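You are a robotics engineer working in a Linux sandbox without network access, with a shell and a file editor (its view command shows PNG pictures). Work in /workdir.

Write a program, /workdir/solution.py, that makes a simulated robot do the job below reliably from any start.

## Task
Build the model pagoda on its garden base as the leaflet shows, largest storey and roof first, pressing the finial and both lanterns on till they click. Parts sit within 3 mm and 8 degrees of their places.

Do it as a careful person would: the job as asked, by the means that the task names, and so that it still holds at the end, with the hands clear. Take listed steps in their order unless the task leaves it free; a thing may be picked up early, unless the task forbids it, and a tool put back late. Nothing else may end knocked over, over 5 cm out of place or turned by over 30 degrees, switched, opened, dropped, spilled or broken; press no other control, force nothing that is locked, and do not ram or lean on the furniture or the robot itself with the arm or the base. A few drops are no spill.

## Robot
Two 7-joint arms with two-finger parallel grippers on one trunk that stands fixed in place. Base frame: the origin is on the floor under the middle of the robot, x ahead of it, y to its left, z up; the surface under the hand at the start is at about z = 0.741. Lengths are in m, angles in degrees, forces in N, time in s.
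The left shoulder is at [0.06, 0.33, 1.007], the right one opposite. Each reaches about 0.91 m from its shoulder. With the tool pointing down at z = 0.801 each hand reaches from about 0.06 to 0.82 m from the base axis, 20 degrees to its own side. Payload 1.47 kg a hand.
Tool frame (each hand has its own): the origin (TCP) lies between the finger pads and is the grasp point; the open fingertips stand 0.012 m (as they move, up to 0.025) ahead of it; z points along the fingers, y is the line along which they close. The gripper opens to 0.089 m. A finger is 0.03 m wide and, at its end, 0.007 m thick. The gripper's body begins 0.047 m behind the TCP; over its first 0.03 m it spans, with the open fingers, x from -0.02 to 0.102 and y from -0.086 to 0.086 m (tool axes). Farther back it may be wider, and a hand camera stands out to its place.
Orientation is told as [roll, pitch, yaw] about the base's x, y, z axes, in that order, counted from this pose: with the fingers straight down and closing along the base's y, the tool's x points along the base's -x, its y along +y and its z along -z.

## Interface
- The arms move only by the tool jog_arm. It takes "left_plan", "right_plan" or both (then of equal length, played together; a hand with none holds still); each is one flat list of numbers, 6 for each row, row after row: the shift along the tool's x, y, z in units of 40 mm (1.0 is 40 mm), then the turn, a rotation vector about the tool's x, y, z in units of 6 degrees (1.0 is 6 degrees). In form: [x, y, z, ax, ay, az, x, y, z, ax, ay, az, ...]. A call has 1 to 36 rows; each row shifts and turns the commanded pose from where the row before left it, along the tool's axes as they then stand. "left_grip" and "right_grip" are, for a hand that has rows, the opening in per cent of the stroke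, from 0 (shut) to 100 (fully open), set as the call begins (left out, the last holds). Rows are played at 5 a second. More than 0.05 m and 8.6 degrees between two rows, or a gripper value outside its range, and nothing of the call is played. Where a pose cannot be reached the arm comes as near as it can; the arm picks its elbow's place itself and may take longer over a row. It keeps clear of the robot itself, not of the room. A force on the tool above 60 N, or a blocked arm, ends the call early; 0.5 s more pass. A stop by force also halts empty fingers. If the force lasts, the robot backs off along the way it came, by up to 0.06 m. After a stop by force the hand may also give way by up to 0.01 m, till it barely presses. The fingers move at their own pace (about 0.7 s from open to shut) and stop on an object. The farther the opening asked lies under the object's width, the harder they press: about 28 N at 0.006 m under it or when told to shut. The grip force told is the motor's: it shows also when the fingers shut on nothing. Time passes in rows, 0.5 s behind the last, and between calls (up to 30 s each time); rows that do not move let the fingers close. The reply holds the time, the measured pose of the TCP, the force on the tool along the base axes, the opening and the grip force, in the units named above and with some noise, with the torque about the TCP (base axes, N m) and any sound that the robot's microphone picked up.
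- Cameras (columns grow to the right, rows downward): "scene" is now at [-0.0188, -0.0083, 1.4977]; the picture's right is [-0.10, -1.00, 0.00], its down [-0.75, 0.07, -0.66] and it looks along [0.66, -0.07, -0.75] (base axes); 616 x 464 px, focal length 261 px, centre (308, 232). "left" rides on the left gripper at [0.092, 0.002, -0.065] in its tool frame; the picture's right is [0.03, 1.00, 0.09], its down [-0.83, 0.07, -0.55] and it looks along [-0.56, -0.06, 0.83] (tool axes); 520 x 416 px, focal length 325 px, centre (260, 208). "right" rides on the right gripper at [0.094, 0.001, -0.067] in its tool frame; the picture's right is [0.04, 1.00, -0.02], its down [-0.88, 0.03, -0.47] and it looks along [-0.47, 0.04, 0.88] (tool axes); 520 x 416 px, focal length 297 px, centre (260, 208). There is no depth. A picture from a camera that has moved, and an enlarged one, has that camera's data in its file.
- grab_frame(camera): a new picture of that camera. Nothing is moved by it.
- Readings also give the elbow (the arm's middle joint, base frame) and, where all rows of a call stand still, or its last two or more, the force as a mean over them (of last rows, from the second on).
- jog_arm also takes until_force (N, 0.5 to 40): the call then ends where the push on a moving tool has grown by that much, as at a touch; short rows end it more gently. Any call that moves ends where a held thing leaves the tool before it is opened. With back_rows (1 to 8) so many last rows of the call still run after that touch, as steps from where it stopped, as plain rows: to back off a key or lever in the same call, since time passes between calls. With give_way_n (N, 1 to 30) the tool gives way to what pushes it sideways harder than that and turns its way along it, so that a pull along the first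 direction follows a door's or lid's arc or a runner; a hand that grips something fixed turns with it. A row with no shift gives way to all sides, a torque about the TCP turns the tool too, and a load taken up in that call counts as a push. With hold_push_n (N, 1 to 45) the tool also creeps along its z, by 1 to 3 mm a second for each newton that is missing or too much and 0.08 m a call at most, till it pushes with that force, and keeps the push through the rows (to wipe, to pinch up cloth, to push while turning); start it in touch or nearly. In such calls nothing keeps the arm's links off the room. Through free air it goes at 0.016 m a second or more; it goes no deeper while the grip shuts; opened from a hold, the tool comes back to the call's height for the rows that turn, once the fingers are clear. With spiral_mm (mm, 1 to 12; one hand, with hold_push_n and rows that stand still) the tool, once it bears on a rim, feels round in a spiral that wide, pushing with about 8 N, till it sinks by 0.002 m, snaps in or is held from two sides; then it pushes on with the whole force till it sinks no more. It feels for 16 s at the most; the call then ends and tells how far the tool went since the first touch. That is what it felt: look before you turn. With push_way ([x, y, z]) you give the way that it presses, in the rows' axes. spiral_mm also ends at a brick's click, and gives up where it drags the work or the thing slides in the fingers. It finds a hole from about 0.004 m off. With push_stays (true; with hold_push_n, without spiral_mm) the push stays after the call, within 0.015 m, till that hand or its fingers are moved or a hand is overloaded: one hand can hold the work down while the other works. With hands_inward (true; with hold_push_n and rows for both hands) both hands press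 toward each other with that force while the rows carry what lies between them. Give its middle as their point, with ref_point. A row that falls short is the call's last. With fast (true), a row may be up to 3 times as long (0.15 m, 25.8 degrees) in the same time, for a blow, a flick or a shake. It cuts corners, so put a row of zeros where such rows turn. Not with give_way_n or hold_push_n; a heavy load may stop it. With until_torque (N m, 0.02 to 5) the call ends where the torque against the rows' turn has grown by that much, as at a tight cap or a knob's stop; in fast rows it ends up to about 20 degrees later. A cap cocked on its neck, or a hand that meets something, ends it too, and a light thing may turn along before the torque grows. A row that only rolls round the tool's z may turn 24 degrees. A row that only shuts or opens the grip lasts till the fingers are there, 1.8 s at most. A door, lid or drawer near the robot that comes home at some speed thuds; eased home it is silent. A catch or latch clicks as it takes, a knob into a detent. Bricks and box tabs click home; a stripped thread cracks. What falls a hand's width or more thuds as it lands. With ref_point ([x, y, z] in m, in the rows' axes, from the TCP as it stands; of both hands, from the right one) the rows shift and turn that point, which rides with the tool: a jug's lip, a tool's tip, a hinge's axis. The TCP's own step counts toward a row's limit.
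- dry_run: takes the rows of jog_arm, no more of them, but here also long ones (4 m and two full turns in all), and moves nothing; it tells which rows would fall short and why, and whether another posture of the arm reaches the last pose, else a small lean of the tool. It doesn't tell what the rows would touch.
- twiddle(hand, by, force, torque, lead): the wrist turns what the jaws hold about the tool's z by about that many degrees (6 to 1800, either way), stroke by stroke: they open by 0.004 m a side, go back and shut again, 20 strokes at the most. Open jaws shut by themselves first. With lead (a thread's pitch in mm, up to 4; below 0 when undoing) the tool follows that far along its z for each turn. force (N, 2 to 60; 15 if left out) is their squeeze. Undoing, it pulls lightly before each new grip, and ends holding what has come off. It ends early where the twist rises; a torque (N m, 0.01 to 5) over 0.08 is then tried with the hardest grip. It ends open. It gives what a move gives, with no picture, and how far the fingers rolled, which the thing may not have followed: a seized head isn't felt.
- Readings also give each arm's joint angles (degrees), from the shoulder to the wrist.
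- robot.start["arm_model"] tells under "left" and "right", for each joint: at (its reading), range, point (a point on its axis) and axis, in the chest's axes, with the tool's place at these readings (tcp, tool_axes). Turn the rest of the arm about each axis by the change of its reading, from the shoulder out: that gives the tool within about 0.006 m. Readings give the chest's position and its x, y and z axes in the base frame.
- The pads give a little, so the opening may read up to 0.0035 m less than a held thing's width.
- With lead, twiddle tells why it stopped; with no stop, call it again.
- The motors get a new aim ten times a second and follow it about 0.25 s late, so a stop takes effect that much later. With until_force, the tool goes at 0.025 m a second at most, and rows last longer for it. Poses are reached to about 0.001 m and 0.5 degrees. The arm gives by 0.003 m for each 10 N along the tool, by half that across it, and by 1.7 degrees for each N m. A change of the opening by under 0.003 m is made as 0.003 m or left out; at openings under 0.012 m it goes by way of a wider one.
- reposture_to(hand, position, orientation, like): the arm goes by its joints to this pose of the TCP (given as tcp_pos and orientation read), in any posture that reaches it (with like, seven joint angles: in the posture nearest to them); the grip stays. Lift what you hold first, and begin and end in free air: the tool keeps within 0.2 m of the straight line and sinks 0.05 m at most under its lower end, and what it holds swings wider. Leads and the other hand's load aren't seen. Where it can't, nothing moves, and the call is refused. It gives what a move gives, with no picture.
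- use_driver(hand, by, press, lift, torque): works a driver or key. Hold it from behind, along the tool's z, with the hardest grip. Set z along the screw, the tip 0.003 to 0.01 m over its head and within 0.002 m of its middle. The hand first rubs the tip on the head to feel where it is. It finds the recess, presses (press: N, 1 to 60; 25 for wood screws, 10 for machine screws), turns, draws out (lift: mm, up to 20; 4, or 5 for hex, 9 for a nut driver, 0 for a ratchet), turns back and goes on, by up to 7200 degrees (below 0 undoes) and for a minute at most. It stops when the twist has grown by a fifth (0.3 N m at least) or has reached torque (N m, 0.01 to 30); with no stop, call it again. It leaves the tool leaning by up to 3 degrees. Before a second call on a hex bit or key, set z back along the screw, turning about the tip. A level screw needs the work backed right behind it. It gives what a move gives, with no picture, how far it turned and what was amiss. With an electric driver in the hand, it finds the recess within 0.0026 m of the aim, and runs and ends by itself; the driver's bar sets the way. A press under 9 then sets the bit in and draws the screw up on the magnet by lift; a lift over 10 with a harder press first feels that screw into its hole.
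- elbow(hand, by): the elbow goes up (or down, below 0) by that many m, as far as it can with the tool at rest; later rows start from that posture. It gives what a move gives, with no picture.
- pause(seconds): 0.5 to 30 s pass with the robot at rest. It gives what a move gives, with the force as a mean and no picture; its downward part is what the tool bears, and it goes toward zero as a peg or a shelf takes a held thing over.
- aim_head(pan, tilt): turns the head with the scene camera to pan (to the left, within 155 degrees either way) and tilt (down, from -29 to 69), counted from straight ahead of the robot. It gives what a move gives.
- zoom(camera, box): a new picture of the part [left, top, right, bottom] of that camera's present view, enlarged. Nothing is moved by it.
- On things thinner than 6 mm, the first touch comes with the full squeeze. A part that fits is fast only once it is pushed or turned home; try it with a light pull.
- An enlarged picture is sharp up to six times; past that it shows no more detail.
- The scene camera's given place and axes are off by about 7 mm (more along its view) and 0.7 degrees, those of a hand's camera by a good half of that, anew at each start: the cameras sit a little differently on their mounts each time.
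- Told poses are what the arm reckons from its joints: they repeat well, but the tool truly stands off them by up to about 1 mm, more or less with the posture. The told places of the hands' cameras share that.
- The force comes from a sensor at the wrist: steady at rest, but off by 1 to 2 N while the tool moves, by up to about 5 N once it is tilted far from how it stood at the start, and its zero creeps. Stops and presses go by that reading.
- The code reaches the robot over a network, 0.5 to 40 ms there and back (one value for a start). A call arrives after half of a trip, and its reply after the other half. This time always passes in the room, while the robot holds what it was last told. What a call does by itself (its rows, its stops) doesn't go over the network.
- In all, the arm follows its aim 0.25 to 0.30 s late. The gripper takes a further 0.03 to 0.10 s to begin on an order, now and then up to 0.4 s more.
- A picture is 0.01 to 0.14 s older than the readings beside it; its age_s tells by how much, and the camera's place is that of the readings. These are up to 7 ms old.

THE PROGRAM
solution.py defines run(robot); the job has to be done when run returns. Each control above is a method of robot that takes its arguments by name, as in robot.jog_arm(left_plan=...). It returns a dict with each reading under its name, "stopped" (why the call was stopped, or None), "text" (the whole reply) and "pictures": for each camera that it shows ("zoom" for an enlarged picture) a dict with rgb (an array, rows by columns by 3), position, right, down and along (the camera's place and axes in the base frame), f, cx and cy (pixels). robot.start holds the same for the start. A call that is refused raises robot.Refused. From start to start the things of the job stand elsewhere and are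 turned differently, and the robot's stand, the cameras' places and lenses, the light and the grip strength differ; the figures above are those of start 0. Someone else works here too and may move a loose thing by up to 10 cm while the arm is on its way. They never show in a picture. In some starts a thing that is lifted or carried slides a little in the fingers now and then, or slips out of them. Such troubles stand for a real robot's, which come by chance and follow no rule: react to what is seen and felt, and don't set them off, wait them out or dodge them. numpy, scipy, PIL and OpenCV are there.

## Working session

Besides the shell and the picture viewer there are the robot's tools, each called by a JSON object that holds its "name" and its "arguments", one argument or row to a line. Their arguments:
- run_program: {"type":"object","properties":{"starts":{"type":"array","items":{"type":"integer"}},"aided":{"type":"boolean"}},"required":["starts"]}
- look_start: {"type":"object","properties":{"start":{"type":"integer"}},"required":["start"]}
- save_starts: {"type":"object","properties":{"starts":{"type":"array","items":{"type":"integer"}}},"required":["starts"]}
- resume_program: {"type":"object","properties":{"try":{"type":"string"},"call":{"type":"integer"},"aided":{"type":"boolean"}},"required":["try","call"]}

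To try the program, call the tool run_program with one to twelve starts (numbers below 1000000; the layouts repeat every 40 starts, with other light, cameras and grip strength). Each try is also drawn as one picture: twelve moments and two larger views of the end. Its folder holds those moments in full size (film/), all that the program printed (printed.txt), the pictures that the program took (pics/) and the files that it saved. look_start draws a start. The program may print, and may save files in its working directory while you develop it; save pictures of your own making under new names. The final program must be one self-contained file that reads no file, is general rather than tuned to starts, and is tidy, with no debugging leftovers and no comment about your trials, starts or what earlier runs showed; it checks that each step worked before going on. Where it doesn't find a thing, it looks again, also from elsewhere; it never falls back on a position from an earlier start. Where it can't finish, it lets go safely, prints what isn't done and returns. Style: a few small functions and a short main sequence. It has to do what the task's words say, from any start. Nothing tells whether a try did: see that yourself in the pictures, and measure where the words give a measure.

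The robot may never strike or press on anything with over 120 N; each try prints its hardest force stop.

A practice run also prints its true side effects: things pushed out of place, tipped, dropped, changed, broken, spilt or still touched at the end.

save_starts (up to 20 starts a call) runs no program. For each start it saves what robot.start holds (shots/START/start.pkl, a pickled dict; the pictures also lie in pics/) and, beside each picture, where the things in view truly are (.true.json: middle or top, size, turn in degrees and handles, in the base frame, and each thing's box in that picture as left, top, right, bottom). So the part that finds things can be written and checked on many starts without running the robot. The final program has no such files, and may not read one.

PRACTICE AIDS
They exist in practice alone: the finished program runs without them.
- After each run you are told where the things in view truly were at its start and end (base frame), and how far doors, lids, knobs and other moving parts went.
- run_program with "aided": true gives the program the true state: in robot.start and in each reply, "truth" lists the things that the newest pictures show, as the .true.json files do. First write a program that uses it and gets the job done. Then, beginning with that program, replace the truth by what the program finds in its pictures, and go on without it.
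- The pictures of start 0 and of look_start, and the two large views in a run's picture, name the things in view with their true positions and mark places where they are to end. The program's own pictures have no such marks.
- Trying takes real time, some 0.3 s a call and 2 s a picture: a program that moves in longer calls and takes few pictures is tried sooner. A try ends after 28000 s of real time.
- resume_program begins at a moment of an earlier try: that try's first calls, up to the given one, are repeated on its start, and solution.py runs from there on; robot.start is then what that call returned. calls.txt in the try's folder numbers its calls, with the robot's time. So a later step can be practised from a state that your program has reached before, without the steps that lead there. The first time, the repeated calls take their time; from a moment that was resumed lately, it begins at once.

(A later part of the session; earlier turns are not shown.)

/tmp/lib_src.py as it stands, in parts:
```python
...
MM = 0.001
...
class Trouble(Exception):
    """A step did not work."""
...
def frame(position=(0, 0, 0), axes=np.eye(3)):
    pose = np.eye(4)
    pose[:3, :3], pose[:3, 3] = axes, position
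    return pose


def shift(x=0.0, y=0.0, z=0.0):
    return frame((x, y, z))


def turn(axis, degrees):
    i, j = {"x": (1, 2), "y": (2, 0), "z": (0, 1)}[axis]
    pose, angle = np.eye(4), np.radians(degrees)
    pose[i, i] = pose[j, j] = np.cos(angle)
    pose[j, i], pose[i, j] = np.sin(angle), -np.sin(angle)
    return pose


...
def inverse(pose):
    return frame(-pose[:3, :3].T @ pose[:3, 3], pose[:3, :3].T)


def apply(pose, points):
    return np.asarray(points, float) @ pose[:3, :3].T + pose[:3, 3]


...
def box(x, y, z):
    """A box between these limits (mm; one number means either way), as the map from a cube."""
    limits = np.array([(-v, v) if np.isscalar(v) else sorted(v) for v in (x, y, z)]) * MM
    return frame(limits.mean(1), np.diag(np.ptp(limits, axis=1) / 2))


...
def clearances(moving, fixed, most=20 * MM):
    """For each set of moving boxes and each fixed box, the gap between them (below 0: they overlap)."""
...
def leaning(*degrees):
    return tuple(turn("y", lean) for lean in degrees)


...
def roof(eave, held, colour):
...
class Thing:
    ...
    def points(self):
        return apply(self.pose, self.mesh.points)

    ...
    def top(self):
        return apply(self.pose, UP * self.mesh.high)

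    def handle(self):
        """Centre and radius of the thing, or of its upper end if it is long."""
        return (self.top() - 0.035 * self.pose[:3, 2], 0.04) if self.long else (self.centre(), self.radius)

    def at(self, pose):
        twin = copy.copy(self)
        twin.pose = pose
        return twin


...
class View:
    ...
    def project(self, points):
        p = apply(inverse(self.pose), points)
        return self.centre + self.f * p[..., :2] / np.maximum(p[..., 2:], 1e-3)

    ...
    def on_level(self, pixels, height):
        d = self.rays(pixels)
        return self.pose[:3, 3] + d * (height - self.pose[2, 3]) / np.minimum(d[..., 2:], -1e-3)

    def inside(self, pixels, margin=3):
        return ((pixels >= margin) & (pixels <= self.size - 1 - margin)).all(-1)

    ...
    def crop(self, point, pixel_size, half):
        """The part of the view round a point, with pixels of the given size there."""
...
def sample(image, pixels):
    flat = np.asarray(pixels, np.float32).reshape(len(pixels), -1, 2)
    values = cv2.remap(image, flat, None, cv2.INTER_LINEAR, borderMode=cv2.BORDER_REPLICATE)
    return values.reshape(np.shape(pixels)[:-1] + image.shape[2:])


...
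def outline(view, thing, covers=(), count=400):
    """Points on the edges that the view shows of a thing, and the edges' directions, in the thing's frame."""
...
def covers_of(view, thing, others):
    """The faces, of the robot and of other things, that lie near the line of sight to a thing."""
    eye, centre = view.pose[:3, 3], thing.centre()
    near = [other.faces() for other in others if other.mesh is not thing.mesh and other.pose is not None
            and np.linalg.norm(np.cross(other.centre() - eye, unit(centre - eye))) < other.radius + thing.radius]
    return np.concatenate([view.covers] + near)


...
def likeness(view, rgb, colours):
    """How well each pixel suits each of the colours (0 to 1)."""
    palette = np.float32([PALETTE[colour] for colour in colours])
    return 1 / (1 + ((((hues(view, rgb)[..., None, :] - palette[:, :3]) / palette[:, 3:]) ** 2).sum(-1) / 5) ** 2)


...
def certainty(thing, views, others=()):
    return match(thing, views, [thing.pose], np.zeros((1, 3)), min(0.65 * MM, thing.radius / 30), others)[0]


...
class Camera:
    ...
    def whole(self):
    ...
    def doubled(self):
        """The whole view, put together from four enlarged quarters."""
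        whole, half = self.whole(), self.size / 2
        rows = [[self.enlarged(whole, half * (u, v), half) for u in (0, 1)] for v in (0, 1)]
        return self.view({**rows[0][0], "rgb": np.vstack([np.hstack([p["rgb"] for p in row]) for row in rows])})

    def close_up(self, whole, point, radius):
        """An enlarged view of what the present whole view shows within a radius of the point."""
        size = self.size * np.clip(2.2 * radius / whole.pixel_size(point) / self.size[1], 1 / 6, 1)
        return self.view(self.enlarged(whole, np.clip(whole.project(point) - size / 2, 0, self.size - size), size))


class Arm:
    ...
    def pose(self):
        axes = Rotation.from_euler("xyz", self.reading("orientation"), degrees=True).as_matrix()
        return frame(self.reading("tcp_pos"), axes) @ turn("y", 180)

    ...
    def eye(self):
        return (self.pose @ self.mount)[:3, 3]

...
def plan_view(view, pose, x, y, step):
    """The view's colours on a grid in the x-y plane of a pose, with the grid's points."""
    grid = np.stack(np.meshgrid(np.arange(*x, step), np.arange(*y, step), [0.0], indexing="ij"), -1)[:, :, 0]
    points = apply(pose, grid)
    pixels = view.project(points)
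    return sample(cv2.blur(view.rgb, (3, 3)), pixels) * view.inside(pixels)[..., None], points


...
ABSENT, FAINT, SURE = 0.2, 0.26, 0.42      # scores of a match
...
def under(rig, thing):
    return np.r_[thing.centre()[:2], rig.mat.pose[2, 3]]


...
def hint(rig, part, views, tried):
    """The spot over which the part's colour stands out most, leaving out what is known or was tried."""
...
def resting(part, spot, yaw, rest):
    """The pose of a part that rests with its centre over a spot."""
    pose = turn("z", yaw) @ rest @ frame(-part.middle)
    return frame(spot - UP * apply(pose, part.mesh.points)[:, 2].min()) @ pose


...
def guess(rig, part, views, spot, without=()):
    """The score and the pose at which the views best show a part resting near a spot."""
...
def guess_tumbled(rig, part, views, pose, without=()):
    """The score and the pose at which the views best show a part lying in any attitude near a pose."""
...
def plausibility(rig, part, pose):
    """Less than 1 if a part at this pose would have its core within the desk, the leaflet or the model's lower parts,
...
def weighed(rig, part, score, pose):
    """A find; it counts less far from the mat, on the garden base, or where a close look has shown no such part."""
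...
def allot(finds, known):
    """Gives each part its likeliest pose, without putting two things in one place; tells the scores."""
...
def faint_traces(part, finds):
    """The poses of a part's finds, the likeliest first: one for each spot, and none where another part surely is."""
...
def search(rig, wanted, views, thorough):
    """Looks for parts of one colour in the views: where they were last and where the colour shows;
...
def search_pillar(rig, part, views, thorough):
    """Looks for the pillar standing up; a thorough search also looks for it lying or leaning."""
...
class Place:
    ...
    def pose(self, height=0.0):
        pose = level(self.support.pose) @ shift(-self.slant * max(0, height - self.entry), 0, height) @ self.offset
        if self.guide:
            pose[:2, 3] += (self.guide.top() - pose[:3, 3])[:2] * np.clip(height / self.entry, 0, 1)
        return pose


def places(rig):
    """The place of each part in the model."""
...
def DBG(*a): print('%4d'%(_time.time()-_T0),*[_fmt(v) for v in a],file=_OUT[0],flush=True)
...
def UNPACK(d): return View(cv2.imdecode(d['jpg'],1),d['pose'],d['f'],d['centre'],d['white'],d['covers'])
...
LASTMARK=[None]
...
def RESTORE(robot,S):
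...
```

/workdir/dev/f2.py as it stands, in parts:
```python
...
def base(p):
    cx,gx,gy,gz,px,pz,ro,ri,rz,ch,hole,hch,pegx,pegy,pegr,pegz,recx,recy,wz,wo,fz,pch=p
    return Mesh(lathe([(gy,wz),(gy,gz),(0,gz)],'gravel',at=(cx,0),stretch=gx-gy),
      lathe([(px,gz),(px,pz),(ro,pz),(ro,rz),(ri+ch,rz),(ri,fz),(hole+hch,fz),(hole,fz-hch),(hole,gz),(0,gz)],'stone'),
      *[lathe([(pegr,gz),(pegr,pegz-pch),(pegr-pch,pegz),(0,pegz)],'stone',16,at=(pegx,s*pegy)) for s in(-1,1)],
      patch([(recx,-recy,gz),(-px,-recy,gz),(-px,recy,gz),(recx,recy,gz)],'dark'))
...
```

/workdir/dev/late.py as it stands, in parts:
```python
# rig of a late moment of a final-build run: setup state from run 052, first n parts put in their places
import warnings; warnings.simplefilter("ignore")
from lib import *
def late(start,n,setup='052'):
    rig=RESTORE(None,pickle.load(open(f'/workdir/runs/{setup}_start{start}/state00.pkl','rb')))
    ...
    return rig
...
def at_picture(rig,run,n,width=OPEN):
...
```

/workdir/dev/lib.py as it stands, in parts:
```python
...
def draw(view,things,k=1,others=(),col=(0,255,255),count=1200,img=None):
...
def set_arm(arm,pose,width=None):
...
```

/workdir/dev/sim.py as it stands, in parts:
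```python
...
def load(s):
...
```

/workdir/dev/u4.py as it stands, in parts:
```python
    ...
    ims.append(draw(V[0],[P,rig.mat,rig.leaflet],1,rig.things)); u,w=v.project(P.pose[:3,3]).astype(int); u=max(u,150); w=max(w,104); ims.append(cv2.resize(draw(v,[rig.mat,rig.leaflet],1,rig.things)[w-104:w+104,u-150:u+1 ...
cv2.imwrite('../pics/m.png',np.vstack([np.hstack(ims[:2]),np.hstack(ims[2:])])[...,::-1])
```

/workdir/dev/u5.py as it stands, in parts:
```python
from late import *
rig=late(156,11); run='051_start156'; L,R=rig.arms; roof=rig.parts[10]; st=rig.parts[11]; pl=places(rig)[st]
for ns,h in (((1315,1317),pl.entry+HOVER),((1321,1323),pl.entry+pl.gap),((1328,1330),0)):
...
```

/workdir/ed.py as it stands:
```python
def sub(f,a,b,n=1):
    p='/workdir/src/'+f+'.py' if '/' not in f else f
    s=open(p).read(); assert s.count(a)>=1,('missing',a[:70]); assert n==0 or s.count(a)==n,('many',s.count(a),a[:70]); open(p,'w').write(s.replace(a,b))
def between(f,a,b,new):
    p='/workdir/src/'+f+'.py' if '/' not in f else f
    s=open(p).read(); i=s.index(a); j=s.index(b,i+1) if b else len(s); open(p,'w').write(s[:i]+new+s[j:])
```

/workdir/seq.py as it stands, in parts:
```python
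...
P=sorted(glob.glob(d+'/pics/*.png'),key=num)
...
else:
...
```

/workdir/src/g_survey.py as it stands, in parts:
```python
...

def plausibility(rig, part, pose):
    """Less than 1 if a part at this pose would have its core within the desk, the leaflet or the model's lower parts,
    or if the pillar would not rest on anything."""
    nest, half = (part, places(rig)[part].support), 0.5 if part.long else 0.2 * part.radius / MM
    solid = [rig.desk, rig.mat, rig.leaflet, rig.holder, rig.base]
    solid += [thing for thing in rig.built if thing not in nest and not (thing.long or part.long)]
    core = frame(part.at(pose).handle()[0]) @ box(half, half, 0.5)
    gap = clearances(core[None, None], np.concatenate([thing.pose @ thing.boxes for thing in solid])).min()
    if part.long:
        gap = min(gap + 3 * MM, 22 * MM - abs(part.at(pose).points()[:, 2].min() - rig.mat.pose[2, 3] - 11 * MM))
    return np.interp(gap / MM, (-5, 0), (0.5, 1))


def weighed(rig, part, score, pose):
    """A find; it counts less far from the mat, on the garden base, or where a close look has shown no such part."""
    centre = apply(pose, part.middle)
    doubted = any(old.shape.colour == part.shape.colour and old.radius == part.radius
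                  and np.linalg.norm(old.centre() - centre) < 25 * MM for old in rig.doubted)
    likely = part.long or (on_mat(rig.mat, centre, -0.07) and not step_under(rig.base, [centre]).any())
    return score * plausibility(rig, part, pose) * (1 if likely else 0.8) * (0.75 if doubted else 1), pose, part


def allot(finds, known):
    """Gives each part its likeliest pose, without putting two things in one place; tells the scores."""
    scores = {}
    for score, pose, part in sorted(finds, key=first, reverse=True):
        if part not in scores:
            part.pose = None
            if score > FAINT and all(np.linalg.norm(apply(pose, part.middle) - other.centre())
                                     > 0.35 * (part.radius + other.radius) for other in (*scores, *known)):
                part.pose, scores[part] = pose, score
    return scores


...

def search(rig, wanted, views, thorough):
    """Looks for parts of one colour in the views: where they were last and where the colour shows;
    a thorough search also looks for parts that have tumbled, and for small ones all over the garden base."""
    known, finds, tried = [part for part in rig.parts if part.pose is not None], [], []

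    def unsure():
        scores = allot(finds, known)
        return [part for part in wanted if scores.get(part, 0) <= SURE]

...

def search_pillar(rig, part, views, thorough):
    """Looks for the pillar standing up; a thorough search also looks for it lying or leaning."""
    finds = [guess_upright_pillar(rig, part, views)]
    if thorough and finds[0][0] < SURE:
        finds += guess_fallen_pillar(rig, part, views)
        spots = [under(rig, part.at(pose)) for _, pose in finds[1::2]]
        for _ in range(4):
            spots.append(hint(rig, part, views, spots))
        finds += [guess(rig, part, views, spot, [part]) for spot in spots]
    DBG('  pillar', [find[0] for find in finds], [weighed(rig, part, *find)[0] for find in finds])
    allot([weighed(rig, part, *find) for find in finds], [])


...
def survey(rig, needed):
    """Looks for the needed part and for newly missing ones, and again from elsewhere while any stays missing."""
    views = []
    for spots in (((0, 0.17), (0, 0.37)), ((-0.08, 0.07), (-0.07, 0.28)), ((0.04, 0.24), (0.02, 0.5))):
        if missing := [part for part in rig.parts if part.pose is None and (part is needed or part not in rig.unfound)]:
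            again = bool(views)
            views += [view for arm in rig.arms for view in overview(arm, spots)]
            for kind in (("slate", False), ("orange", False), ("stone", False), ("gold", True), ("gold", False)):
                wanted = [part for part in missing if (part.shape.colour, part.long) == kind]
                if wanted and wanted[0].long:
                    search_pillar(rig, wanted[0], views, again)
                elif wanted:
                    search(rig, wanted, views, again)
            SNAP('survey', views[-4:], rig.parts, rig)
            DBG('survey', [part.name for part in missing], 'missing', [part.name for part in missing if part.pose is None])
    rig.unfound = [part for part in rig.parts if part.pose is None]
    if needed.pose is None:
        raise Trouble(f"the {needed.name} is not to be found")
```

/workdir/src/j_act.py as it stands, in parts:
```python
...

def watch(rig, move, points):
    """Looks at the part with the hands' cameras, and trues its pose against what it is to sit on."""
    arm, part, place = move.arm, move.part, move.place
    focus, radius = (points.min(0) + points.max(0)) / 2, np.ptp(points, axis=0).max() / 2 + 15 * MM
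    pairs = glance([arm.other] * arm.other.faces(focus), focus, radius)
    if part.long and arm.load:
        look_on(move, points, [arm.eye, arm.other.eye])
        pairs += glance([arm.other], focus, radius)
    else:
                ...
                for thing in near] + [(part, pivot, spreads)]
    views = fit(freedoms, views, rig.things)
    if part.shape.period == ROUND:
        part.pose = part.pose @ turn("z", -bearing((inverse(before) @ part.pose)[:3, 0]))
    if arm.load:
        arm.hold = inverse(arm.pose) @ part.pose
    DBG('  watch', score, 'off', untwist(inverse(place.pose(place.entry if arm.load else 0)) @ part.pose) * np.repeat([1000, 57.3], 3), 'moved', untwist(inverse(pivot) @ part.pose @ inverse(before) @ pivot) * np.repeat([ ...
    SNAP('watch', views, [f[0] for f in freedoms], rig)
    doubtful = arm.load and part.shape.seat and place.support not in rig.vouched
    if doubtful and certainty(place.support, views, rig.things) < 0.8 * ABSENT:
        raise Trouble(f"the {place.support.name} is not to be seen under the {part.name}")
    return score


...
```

```bash
cd /workdir/dev && cat > u6.py <<'EOF'
from late import *
rig=late(156,10); run='051_start156'; ims=[]
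for n in (1359,1366,1374,1381):
    for a in rig.arms: set_arm(a,a.home)
    v=at_picture(rig,run,n).doubled(); c=v.crop(np.array([.656,-.07,.793]),.0006,200); print(v.pose[:3,3],v.project([.656,-.07,.793]))
    ims.append(np.vstack([c.rgb,np.uint8(likeness(c,c.rgb,['slate'])*255).repeat(3,2)]))
cv2.imwrite('../pics/m.png',np.hstack(ims)[...,::-1])
EOF
python3 u6.py
```

```text
[0.534 0.152 1.118] [948.821 354.41 ]
[0.527 0.352 1.117] [1321.723  382.016]
[ 0.549 -0.185  1.122] [342.708 330.342]
[ 0.557 -0.385  1.122] [ 21.088 349.744]
```

View /workdir/pics/m.png

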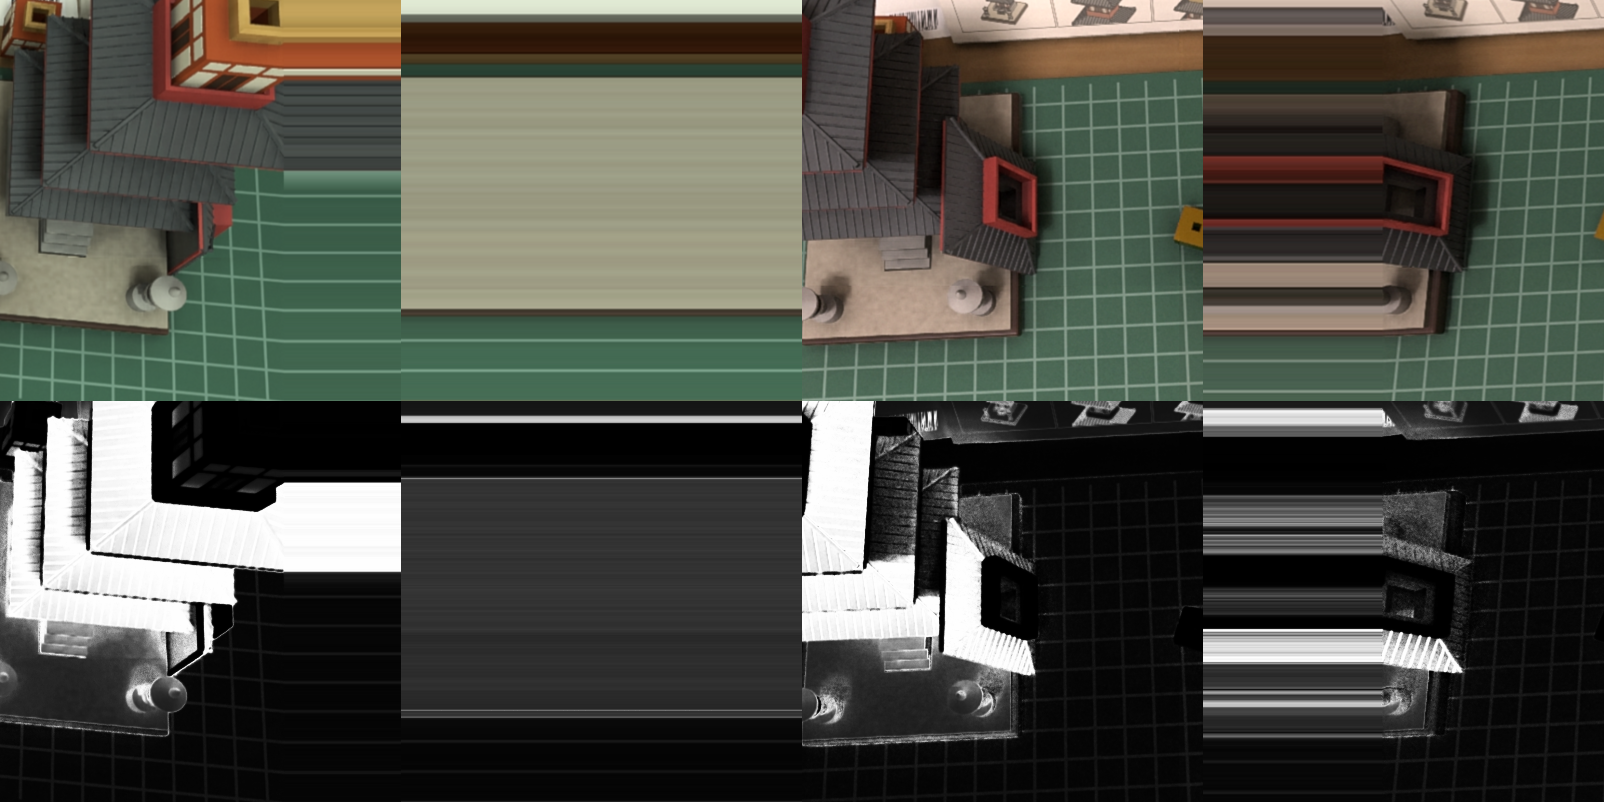

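```bash
cd /workdir/dev && cat > u6.py <<'EOF'
from late import *
rig=late(156,10); run='051_start156'; views=[]; roof=rig.parts[10]; roof.pose=None; rig.parts[11].pose=None
for n in (1359,1366,1374,1381):
    for a in rig.arms: set_arm(a,a.home)
    views.append(at_picture(rig,run,n).doubled())
for spot in ([.632,-.083,.7535+.0134],apply(rig.base.pose,(0,-.065,.02)),apply(rig.base.pose,(-.045,-.065,.02))):
    s,p=guess_tumbled(rig,roof,views,resting(roof,np.array(spot),0,np.eye(4)),[roof]); DBG(s,p,apply(p,roof.middle)*1000,weighed(rig,roof,s,p)[0],LASTMARK[0])
EOF
python3 u6.py
```

```text
  10 0.283 <658.7 -47.0 778.4 y25.4 t91.9> [659.81 -57.17 778.05] 0.226 [0.37 0.74 0.15]
  20 0.340 <656.3 -59.5 795.2 y-82.3 t75.4> [656.41 -69.34 797.75] 0.272 [0.42 0.65 0.15]
  30 0.310 <654.3 -54.9 779.7 y-85.8 t68.3> [656.61 -64.11 783.50] 0.248 [0.35 0.74 0.15]
```

```bash
cd /workdir && cat > /tmp/e3.py <<'EOF'
from ed import *
sub('j_act','''    doubtful = arm.load and part.shape.seat and place.support not in rig.vouched
    if doubtful and certainty(place.support, views, rig.things) < 0.8 * ABSENT:
        raise Trouble(f"the {place.support.name} is not to be seen under the {part.name}")
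    return score
''','''    if arm.load and part.shape.seat:
        check_support(rig, move, views)
    return score
''')
sub('j_act','def watch(rig, move, points):','''def check_support(rig, move, views):
    """Makes sure that what the held part is to sit on is still there; one smaller than the part is mostly hidden by it."""
    part, support = move.part, move.place.support
    least = ABSENT if support.radius > part.radius else ABSENT / 2
    if support not in rig.vouched and certainty(support, views, rig.things) < least:
        raise Trouble(f"the {support.name} is not to be seen under the {part.name}")


def watch(rig, move, points):''')
between('g_survey','def plausibility(','def weighed(','''def plausibility(rig, part, pose):
    """Less than 1 if a part at this pose would have its core within the desk, the leaflet or the model's lower parts,
    or if the pillar would not rest on anything."""
    nest, half = (part, places(rig)[part].support), 0.5 if part.long else 0.2 * part.radius / MM
    lower = [thing for thing in rig.built if thing not in nest and not (thing.long or part.long)]
    solid = [thing.pose @ thing.boxes for thing in (rig.desk, rig.mat, rig.leaflet, rig.holder, rig.base, *lower)]
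    solid += [[thing.pose @ box(12, 12, 20)] for thing in lower if thing.shape.hole]
    core = frame(part.at(pose).handle()[0]) @ box(half, half, 0.5)
    gap = clearances(core[None, None], np.concatenate(solid)).min()
    if part.long:
        gap = min(gap + 3 * MM, 22 * MM - abs(part.at(pose).points()[:, 2].min() - rig.mat.pose[2, 3] - 11 * MM))
    return np.interp(gap / MM, (-7, 0), (0.3, 1))


''')
sub('g_survey','def allot(finds, known):','def allot(finds, known, least=FAINT):')
sub('g_survey','if score > FAINT and all(','if score > least and all(')
between('g_survey','def search(rig','def search_pillar(','''def search(rig, wanted, views, earlier):
    """Looks for parts of one colour in the views: where they were last and where the colour shows. After earlier searches
    in vain, it also looks for tumbled parts, for small ones all over the garden base and for large ones leaning on the
    tower; and in the end even a faint find is worth a closer look."""
    known, finds, tried = [part for part in rig.parts if part.pose is not None], [], []

    def unsure():
        scores = allot(finds, known)
        return [part for part in wanted if scores.get(part, 0) <= SURE]

    def look_at(spot):
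        tried.append(spot)
        finds.extend(weighed(rig, part, *guess(rig, part, views, spot, wanted)) for part in wanted)
        DBG('  seek', spot * 1000, *[(f[2].name, f[1]) for f in [max(finds[-len(wanted):], key=first)]], [f[0] for f in finds[-len(wanted):]])

    for part in wanted:
        if part in rig.last_seen and unsure():
            look_at(under(rig, rig.last_seen[part]))
    for _ in range(len(wanted) + 6):
        if unsure():
            look_at(hint(rig, wanted[-1], views, tried))
    if earlier:
        by_tower = [rig.base.pose @ turn("z", degrees) @ shift(0.07, 0, 0.02) for degrees in range(0, 360, 45)]
        for part in unsure():
            for pose in [*faint_traces(part, finds)][:3] + by_tower * bool(part.shape.hole and rig.built):
                if part in unsure():
                    finds.append(weighed(rig, part, *guess_tumbled(rig, part, views, pose, wanted)))
                    DBG('  tumbled', part.name, *finds[-1][:2])
        for x, y in itertools.product(range(-92, 60, 24), range(-60, 61, 24)):
            if any(part.radius < 0.045 for part in unsure()):
                look_at(apply(rig.base.pose, np.array([x, y, 0]) * MM))
    allot(finds, known, FAINT if earlier < 2 else ABSENT)


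''')
sub('g_survey','''    for spots in (((0, 0.17), (0, 0.37)), ((-0.08, 0.07), (-0.07, 0.28)), ((0.04, 0.24), (0.02, 0.5))):
''','''    for earlier, spots in enumerate((((0, 0.17), (0, 0.37)), ((-0.08, 0.07), (-0.07, 0.28)), ((0.04, 0.24), (0.02, 0.5)))):
''')
sub('g_survey','            again = bool(views)\n','')
sub('g_survey','views, again)','views, earlier)',2)
sub('g_survey','''def search_pillar(rig, part, views, thorough):
    """Looks for the pillar standing up; a thorough search also looks for it lying or leaning."""''','''def search_pillar(rig, part, views, earlier):
    """Looks for the pillar standing up, and after an earlier search in vain also lying or leaning."""''')
sub('g_survey','    if thorough and finds[0][0] < SURE:','    if earlier and finds[0][0] < SURE:')
EOF
PYTHONPATH=. python3 /tmp/e3.py; grep -n "rig.desk\|\.desk" src/*.py | cut -c1-200
```

```text
src/e_robot.py:13:        self.desk = self.base = self.mat = self.holder = self.leaflet = None
src/f_setup.py:122:    rig.desk = Thing("desk", surroundings(), 1.0, pose)
src/f_setup.py:128:    rig.things = [rig.desk, rig.mat, rig.holder, rig.base, *rig.parts, rig.leaflet]
src/g_survey.py:176:    solid = [thing.pose @ thing.boxes for thing in (rig.desk, rig.mat, rig.leaflet, rig.holder, rig.base, *lower)]
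src/i_plan.py:145:    room = clearances(posts, np.array([*rig.obstacles([rig.desk, rig.mat]), *shunned]), 0.09).min(1)
src/i_rescue.py:62:        room = clearances(np.array([stop.pose() @ part.boxes for stop in stops]), rig.obstacles([part, rig.mat, rig.desk]), 0.1)
```

View /workdir/start0/pics/000_scene.png

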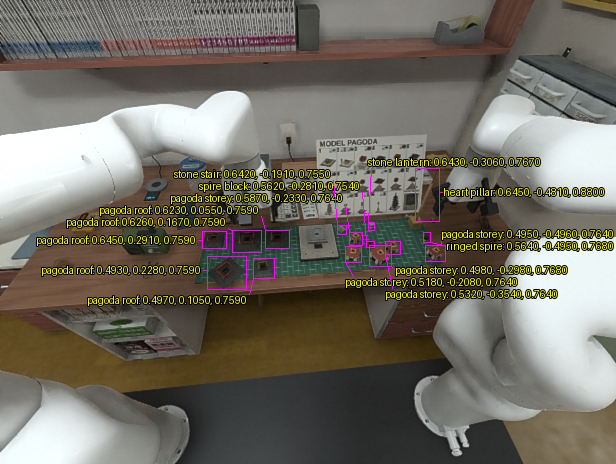

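```bash
cd /workdir/dev && cat > u7.py <<'EOF'
from late import *
ims=[]
for d in sorted(glob.glob('../runs/046_*'))[:6]:
    f=sorted(glob.glob(d+'/s*_survey*.pkl'))[0]; D=pickle.load(open(f,'rb')); rig=RESTORE(None,D['state']); V=[UNPACK(v) for v in D['views']]
    out=0; best=None
    for v in V:
        rgb,pts=plan_view(v,rig.base.pose@shift(z=-.0074),(.03,.2),(-.6,.6),.0008)
        dist=np.linalg.norm((pts-v.pose[:3,3])[...,:2],axis=2)+9*~rgb.any(2)
        if best is None: out,best=rgb.copy(),dist
        else: out[dist<best]=rgb[dist<best]; best=np.minimum(best,dist)
    out=out.astype(np.uint8); out[int(.07/.0008),::6]=(0,255,255); ims.append(out[::-1,::-1])
cv2.imwrite('../pics/m.png',np.vstack(ims)[...,::-1])
EOF
python3 u7.py
```

```text
(no output)
```

View /workdir/pics/m.png

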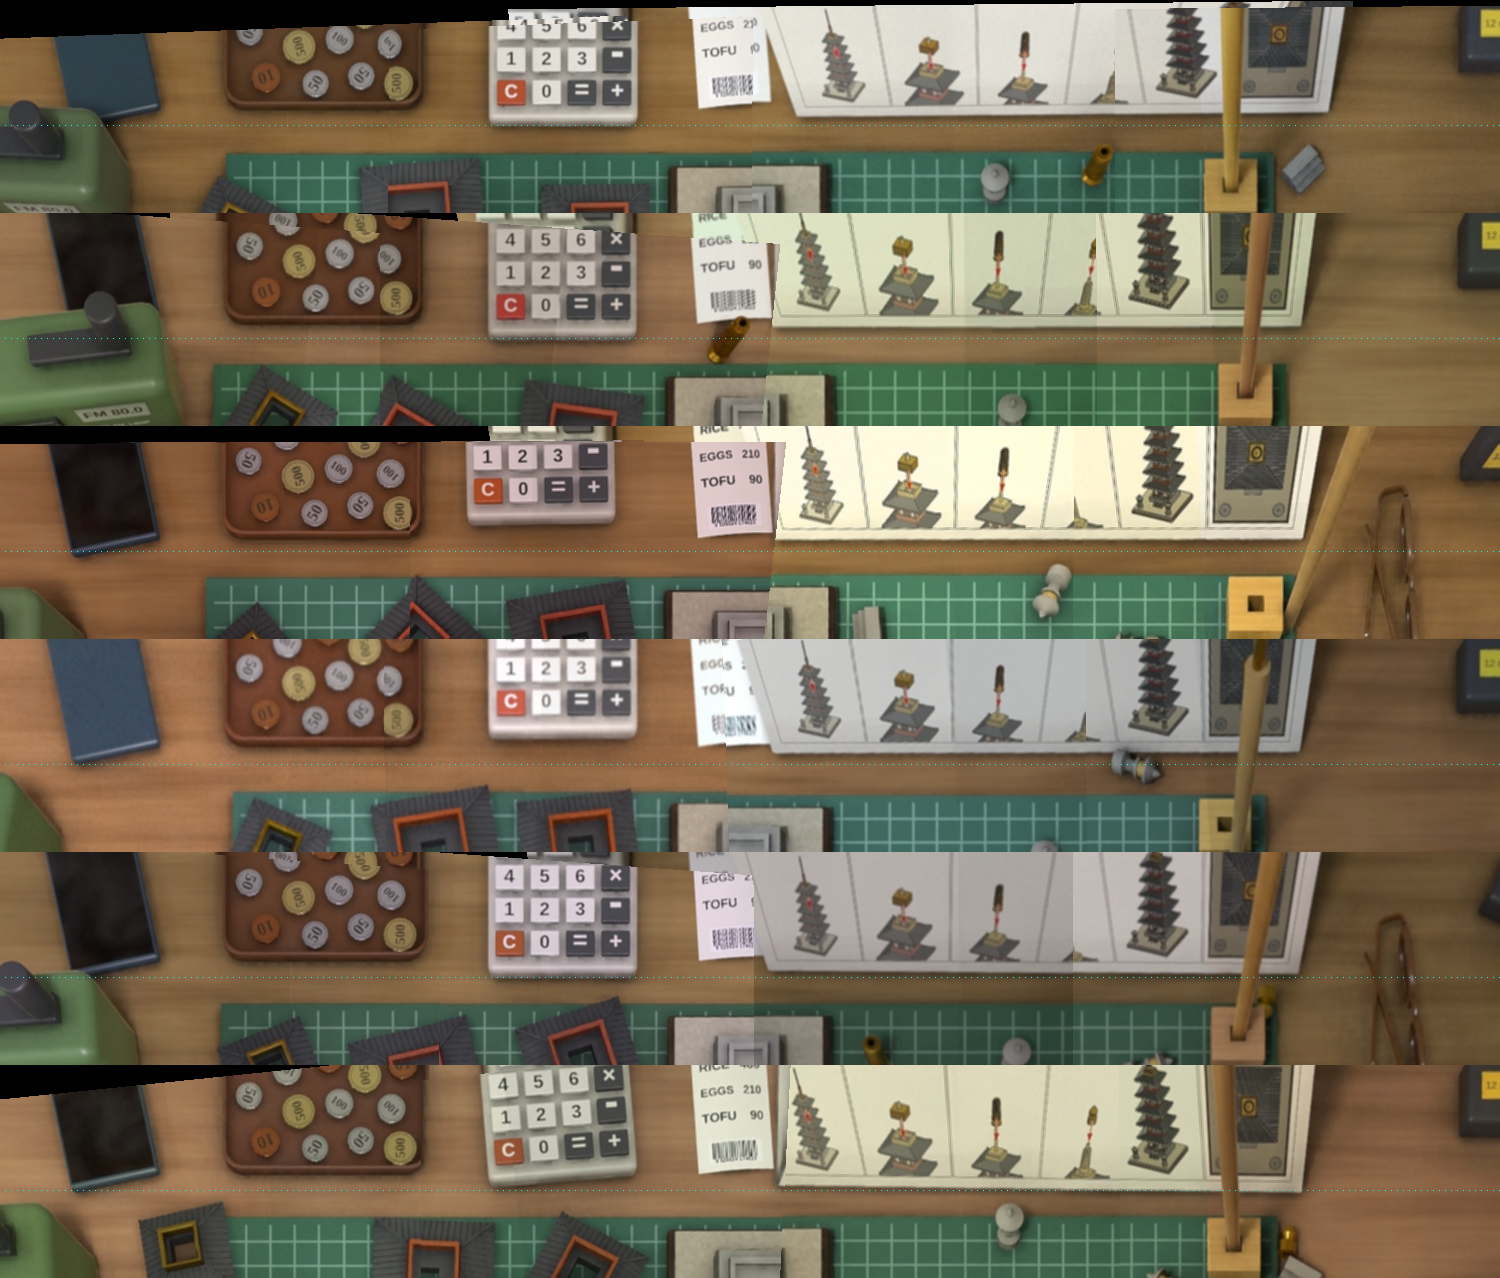

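```bash
cd /workdir/dev && cat > u8.py <<'EOF'
from late import *
ims=[]
for s,ns,ov in ((162,(1167,1172),1046),(158,(1336,1344),992)):
    rig=RESTORE(None,pickle.load(open('../runs/052_start%d/late.pkl'%s,'rb'))); run='051_start%d'%s; P=rig.parts[13]; row=[]
    for n in ns:
        cam=at_picture(rig,run,n); w=cam.whole(); v=cam.close_up(w,*P.handle()); row+=[draw(w,[P],1,rig.things,count=80),draw(v,[P],1,rig.things,count=80)]
        print(w.pose[:3,3]-P.top())
    ims.append(np.hstack(row))
cv2.imwrite('../pics/m.png',np.vstack(ims)[...,::-1])
EOF
python3 u8.py; cd ..; python3 seq.py 051_start162 980; python3 seq.py 051_start158 930
```

```text
[-0.028  0.075  0.217]
[0.021 0.229 0.189]
[-0.003 -0.034  0.165]
[-0.171  0.106  0.195]
980R 982L 987R 989L 1000R 1014R 1020R 1031L 1038L 1046R 1053R 1062L 1071L 1079R 1086R 1093R 1097R 1103L 1111L 1120R 1127R 1135L 1144L 1152R 1159R 1167L 1172L 1176S 1184L 1191L 1196S 1204L 1211L 1216S 1224L 1231L 1236S 1244L 1251L 1256S 1263L 1270L 1275S
931R 933L 938R 940L 948R 955R 963R 975L 984L 992R 999R 1008L 1017R 1024R 1033L 1040L 1048R 1055R 1063L 1067L 1072L 1082L 1090R 1097R 1106L 1115R 1122R 1130L 1135L 1139L 1148L 1156R 1163R 1172L 1181R 1188R 1197L 1204L 1212R 1219R 1227L 1236L 1244R 1251R 1260L 1270R 1277R 1285L 1292L 1300R 1307R 1316L 1324L 1329S 1336L 1344L 1349S 1356L 1364L 1369S 1376L 1384L 1389S 1396L 1404L 1409S
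```

View /workdir/pics/m.png

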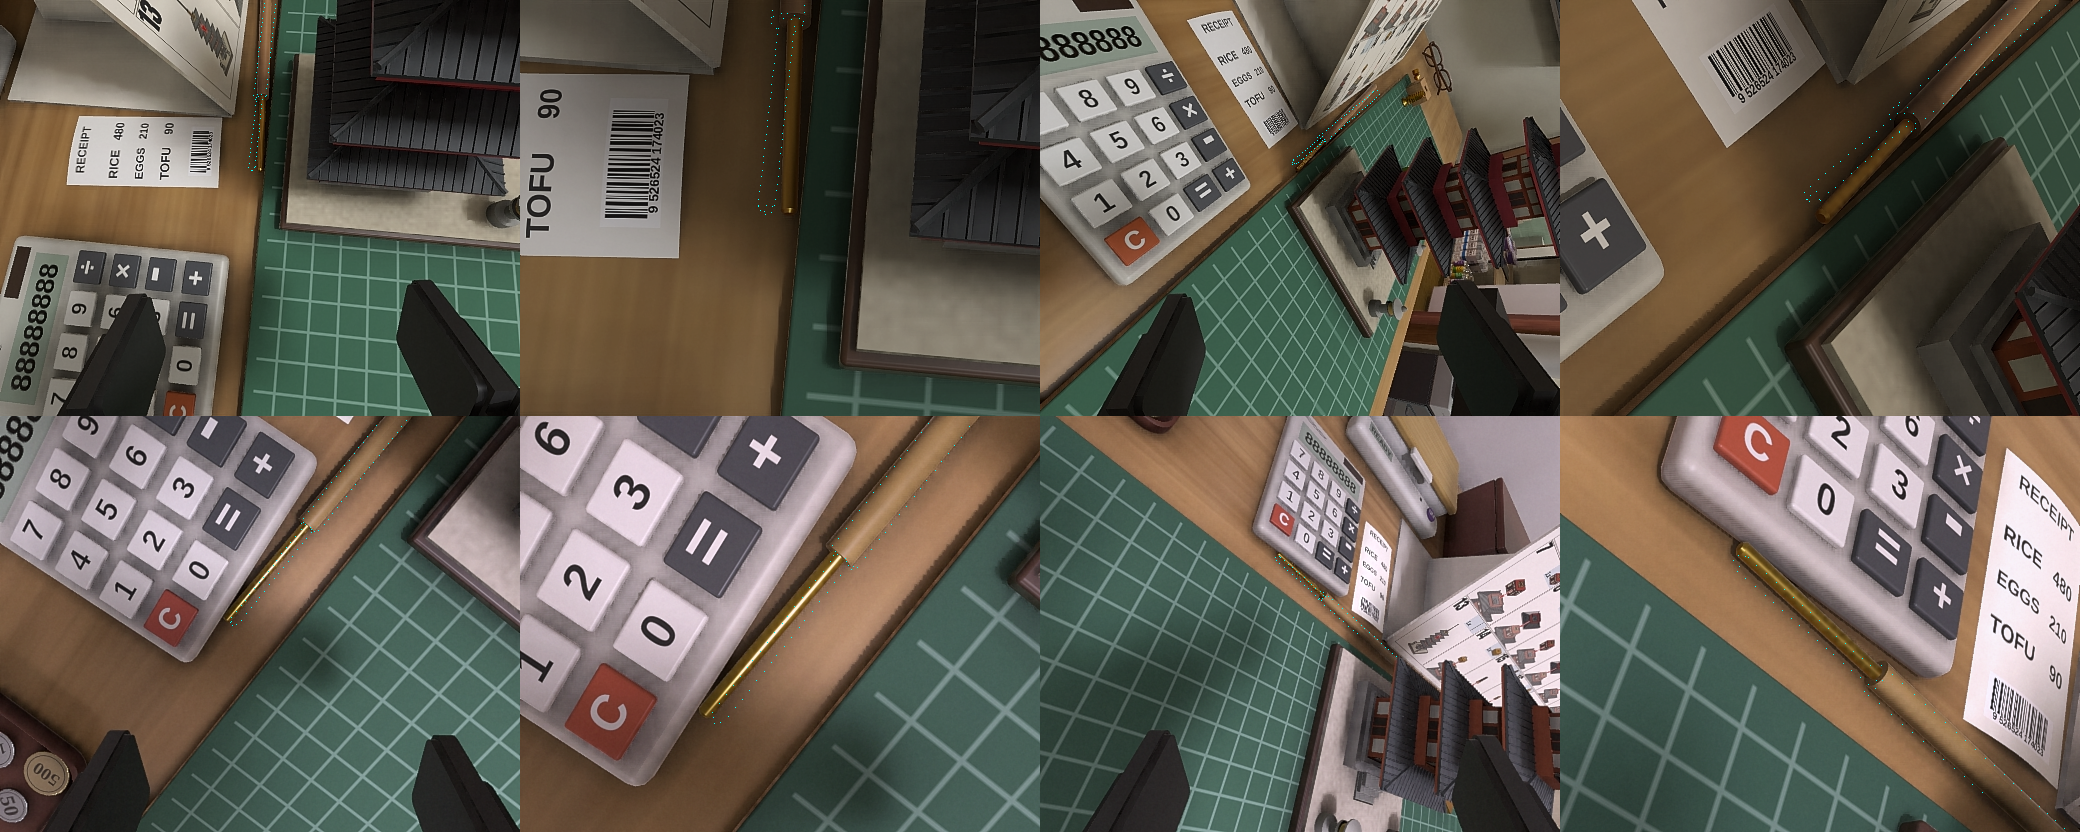

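```bash
cd /workdir/dev && cat > u9.py <<'EOF'
from late import *
def strip(rig,v,P,y0):
    B=rig.base.pose@shift(z=-.0026); st=.0003
    grid=np.stack(np.meshgrid(np.arange(.068,.116,st),np.arange(y0-.16,y0+.16,st),[0.],indexing='ij'),-1)[:,:,0]
    px=v.project(apply(B,grid)); im=sample(v.rgb,px)*v.inside(px)[...,None]
    if P.pose is not None:
        p,_=outline(v,P,covers_of(v,P,rig.things),120)
        q=apply(inverse(B),v.on_level(v.project(apply(P.pose,p)),B[2,3]))
        for x,y,_ in q:
            i,j=int(round((x-.068)/st)),int(round((y-y0+.16)/st))
            if 0<=i<im.shape[0] and 0<=j<im.shape[1]: im[i,j:j+2]=(0,255,255)
    return im[::-1,::-1][:,:1060]
if __name__=='__main__':
  ims=[]
  for s,ns,y0 in ((162,(1103,1111,1120,1127,1135,1144,1152,1159),-.11),(158,(975,984,992,999,1008,1017,1024),.02)):
    rig=late(s,13); run='051_start%d'%s; P=rig.parts[13]; P.pose=None; V=[]
    for n in ns:
        for a in rig.arms: set_arm(a,a.home)
        V.append(at_picture(rig,run,n).doubled())
    search_pillar(rig,P,V,1); B=inverse(rig.base.pose)
    if P.pose is not None: DBG(s,'foot',apply(B,P.pose[:3,3])*1000,'tip',apply(B,P.top())*1000)
    ims+=[strip(rig,V[k],P,y0) for k in (0,2,4,-2)]
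  cv2.imwrite('../pics/m.png',np.vstack(ims)[...,::-1])
EOF
python3 u9.py
```

```text
  86   pillar [0.14 0.27 0.35 0.29 0.31 0.23 0.36 0.32 0.36 0.33 0.21 0.30 0.17 0.25] [0.14 0.27 0.35 0.29 0.31 0.23 0.36 0.32 0.36 0.33 0.21 0.30 0.17 0.25]
  86 162 foot [79.19 256.93 4.02] tip [76.74 -13.46 7.53]
 139   pillar [0.16 0.12 0.10 0.24 0.26 0.15 0.15 0.24 0.24 0.21 0.20 0.21 0.19 0.26] [0.16 0.09 0.10 0.24 0.08 0.04 0.04 0.24 0.22 0.21 0.20 0.21 0.06 0.08]
```

View /workdir/pics/m.png

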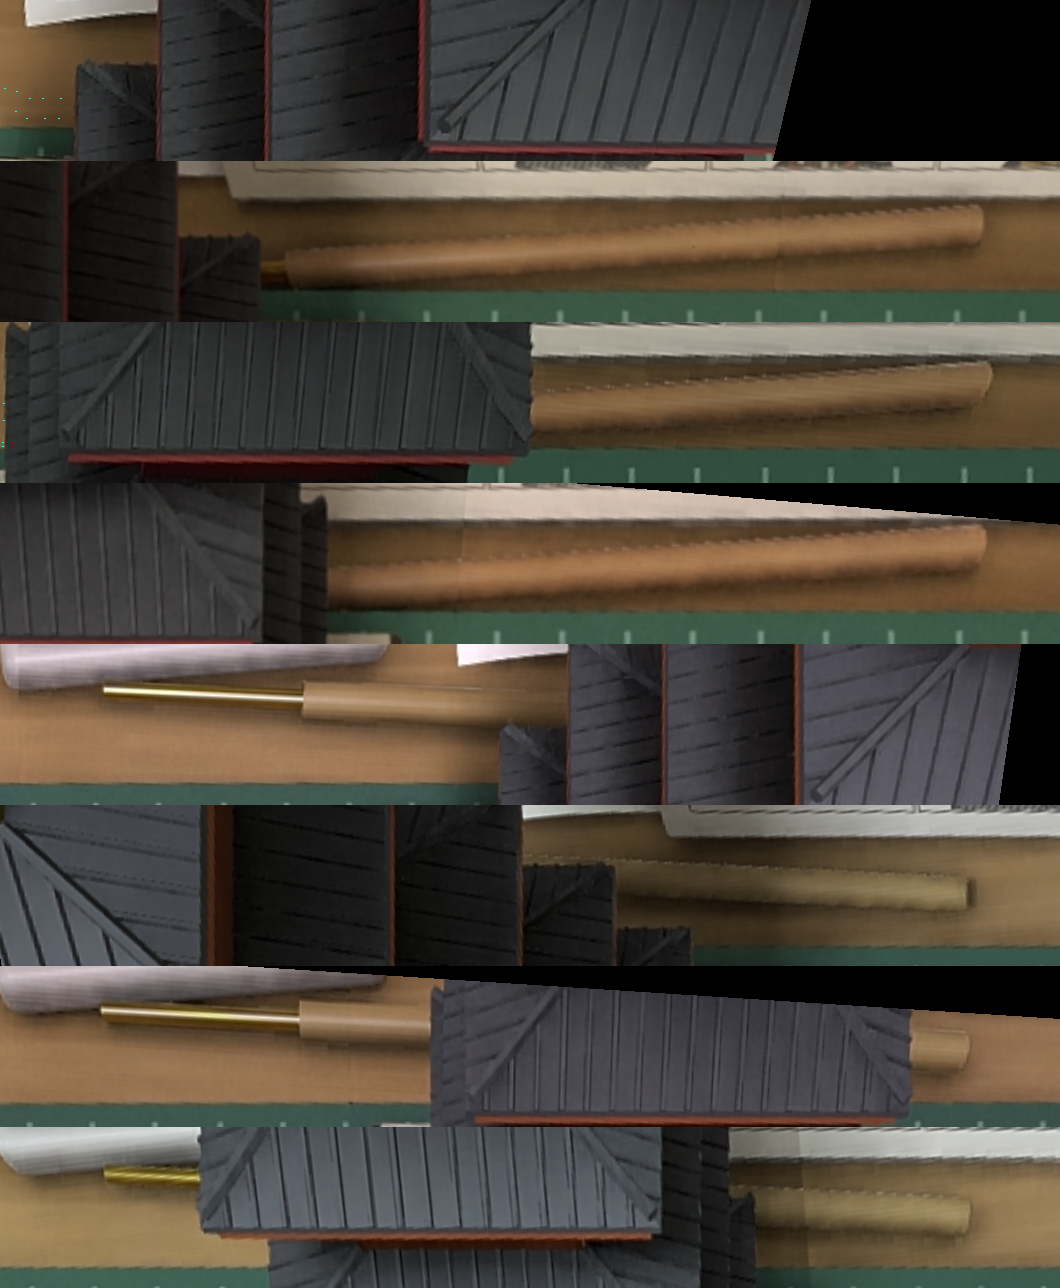

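```bash
cd /workdir && grep -l "  pillar \[[0-9.]* " runs/*/dbg.txt | while read f; do d=$(dirname $f); echo "== $d"; grep -E "  pillar \[[0-9.]* |^.{5}inspect pillar|survey \[pillar" $f | cut -c1-150 | head -9; ls $d | grep -E "survey.*pkl|inspect_pillar.*pkl" | tr '\n' ' '; echo; done; grep -ln "fallen_pillar\|search_pillar" dev/*.py; ls runs/051_start162 runs/051_start162/pics | head -30
```

```text
== runs/049_start51
1524 survey [pillar] missing [pillar]
1607   pillar [0.10 0.62 0.59 0.60 0.58 0.63 0.58 0.17 0.21 0.16 0.14 0.18 0.17 0.17] [0.10 0.31 0.29 0.30 0.29 0.31 0.29 0.17 0.10 0.16 0.07 0.18 0.0
1608 survey [pillar] missing []
1664 inspect pillar 0.289 <578.2 137.5 746.1 y-84.7 t89.9>
1696 survey [pillar] missing [pillar]
1781   pillar [0.13 0.60 0.60 0.62 0.59 0.61 0.59 0.21 0.18 0.18 0.13 0.17 0.17 0.15] [0.13 0.22 0.30 0.23 0.30 0.23 0.30 0.11 0.18 0.13 0.06 0.10 0.0
1781 survey [pillar] missing []
1832 inspect pillar 0.178 <577.1 154.4 729.0 y-88.4 t45.8>
1866 survey [pillar] missing [pillar]
s076_survey_finial.pkl s077_survey_finial.pkl s078_inspect_pillar.pkl s079_survey_finial.pkl s080_survey_finial.pkl s081_inspect_pillar.pkl s082_survey_finial.pkl s083_survey_finial.pkl s084_inspect_pillar.pkl s085_survey_finial.pkl s086_survey_finial.pkl s087_survey_finial.pkl s088_survey_finial.pkl s089_survey_finial.pkl s090_survey_finial.pkl s091_inspect_pillar.pkl s092_survey_finial.pkl s093_survey_finial.pkl s094_survey_finial.pkl s095_survey_finial.pkl s096_survey_finial.pkl s097_survey_finial.pkl s098_inspect_pillar.pkl s099_survey_finial.pkl s100_survey_finial.pkl s101_survey_finial.pkl s102_survey_finial.pkl s103_survey_finial.pkl s104_survey_finial.pkl s105_survey_finial.pkl s106_survey_finial.pkl s107_survey_finial.pkl s108_survey_finial.pkl s109_survey_finial.pkl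 s110_survey_finial.pkl s111_survey_finial.pkl s112_survey_finial.pkl s113_inspect_pillar.pkl s114_survey_finial.pkl s115_survey_finial.pkl s116_survey_finial.pkl 
dev/t8.py
dev/u9.py
runs/051_start162:
calls.txt
film
film.png
pics
printed.txt
solution.py

runs/051_start162/pics:
000_left.json
000_left.png
000_right.json
000_right.png
000_scene.json
000_scene.png
010_scene.json
010_scene.png
011_zoom.json
011_zoom.png
016_left.json
016_left.png
017_zoom.json
017_zoom.png
025_left.json
025_left.png
026_zoom.json
026_zoom.png
039_left.json
039_left.png
040_zoom.json
```

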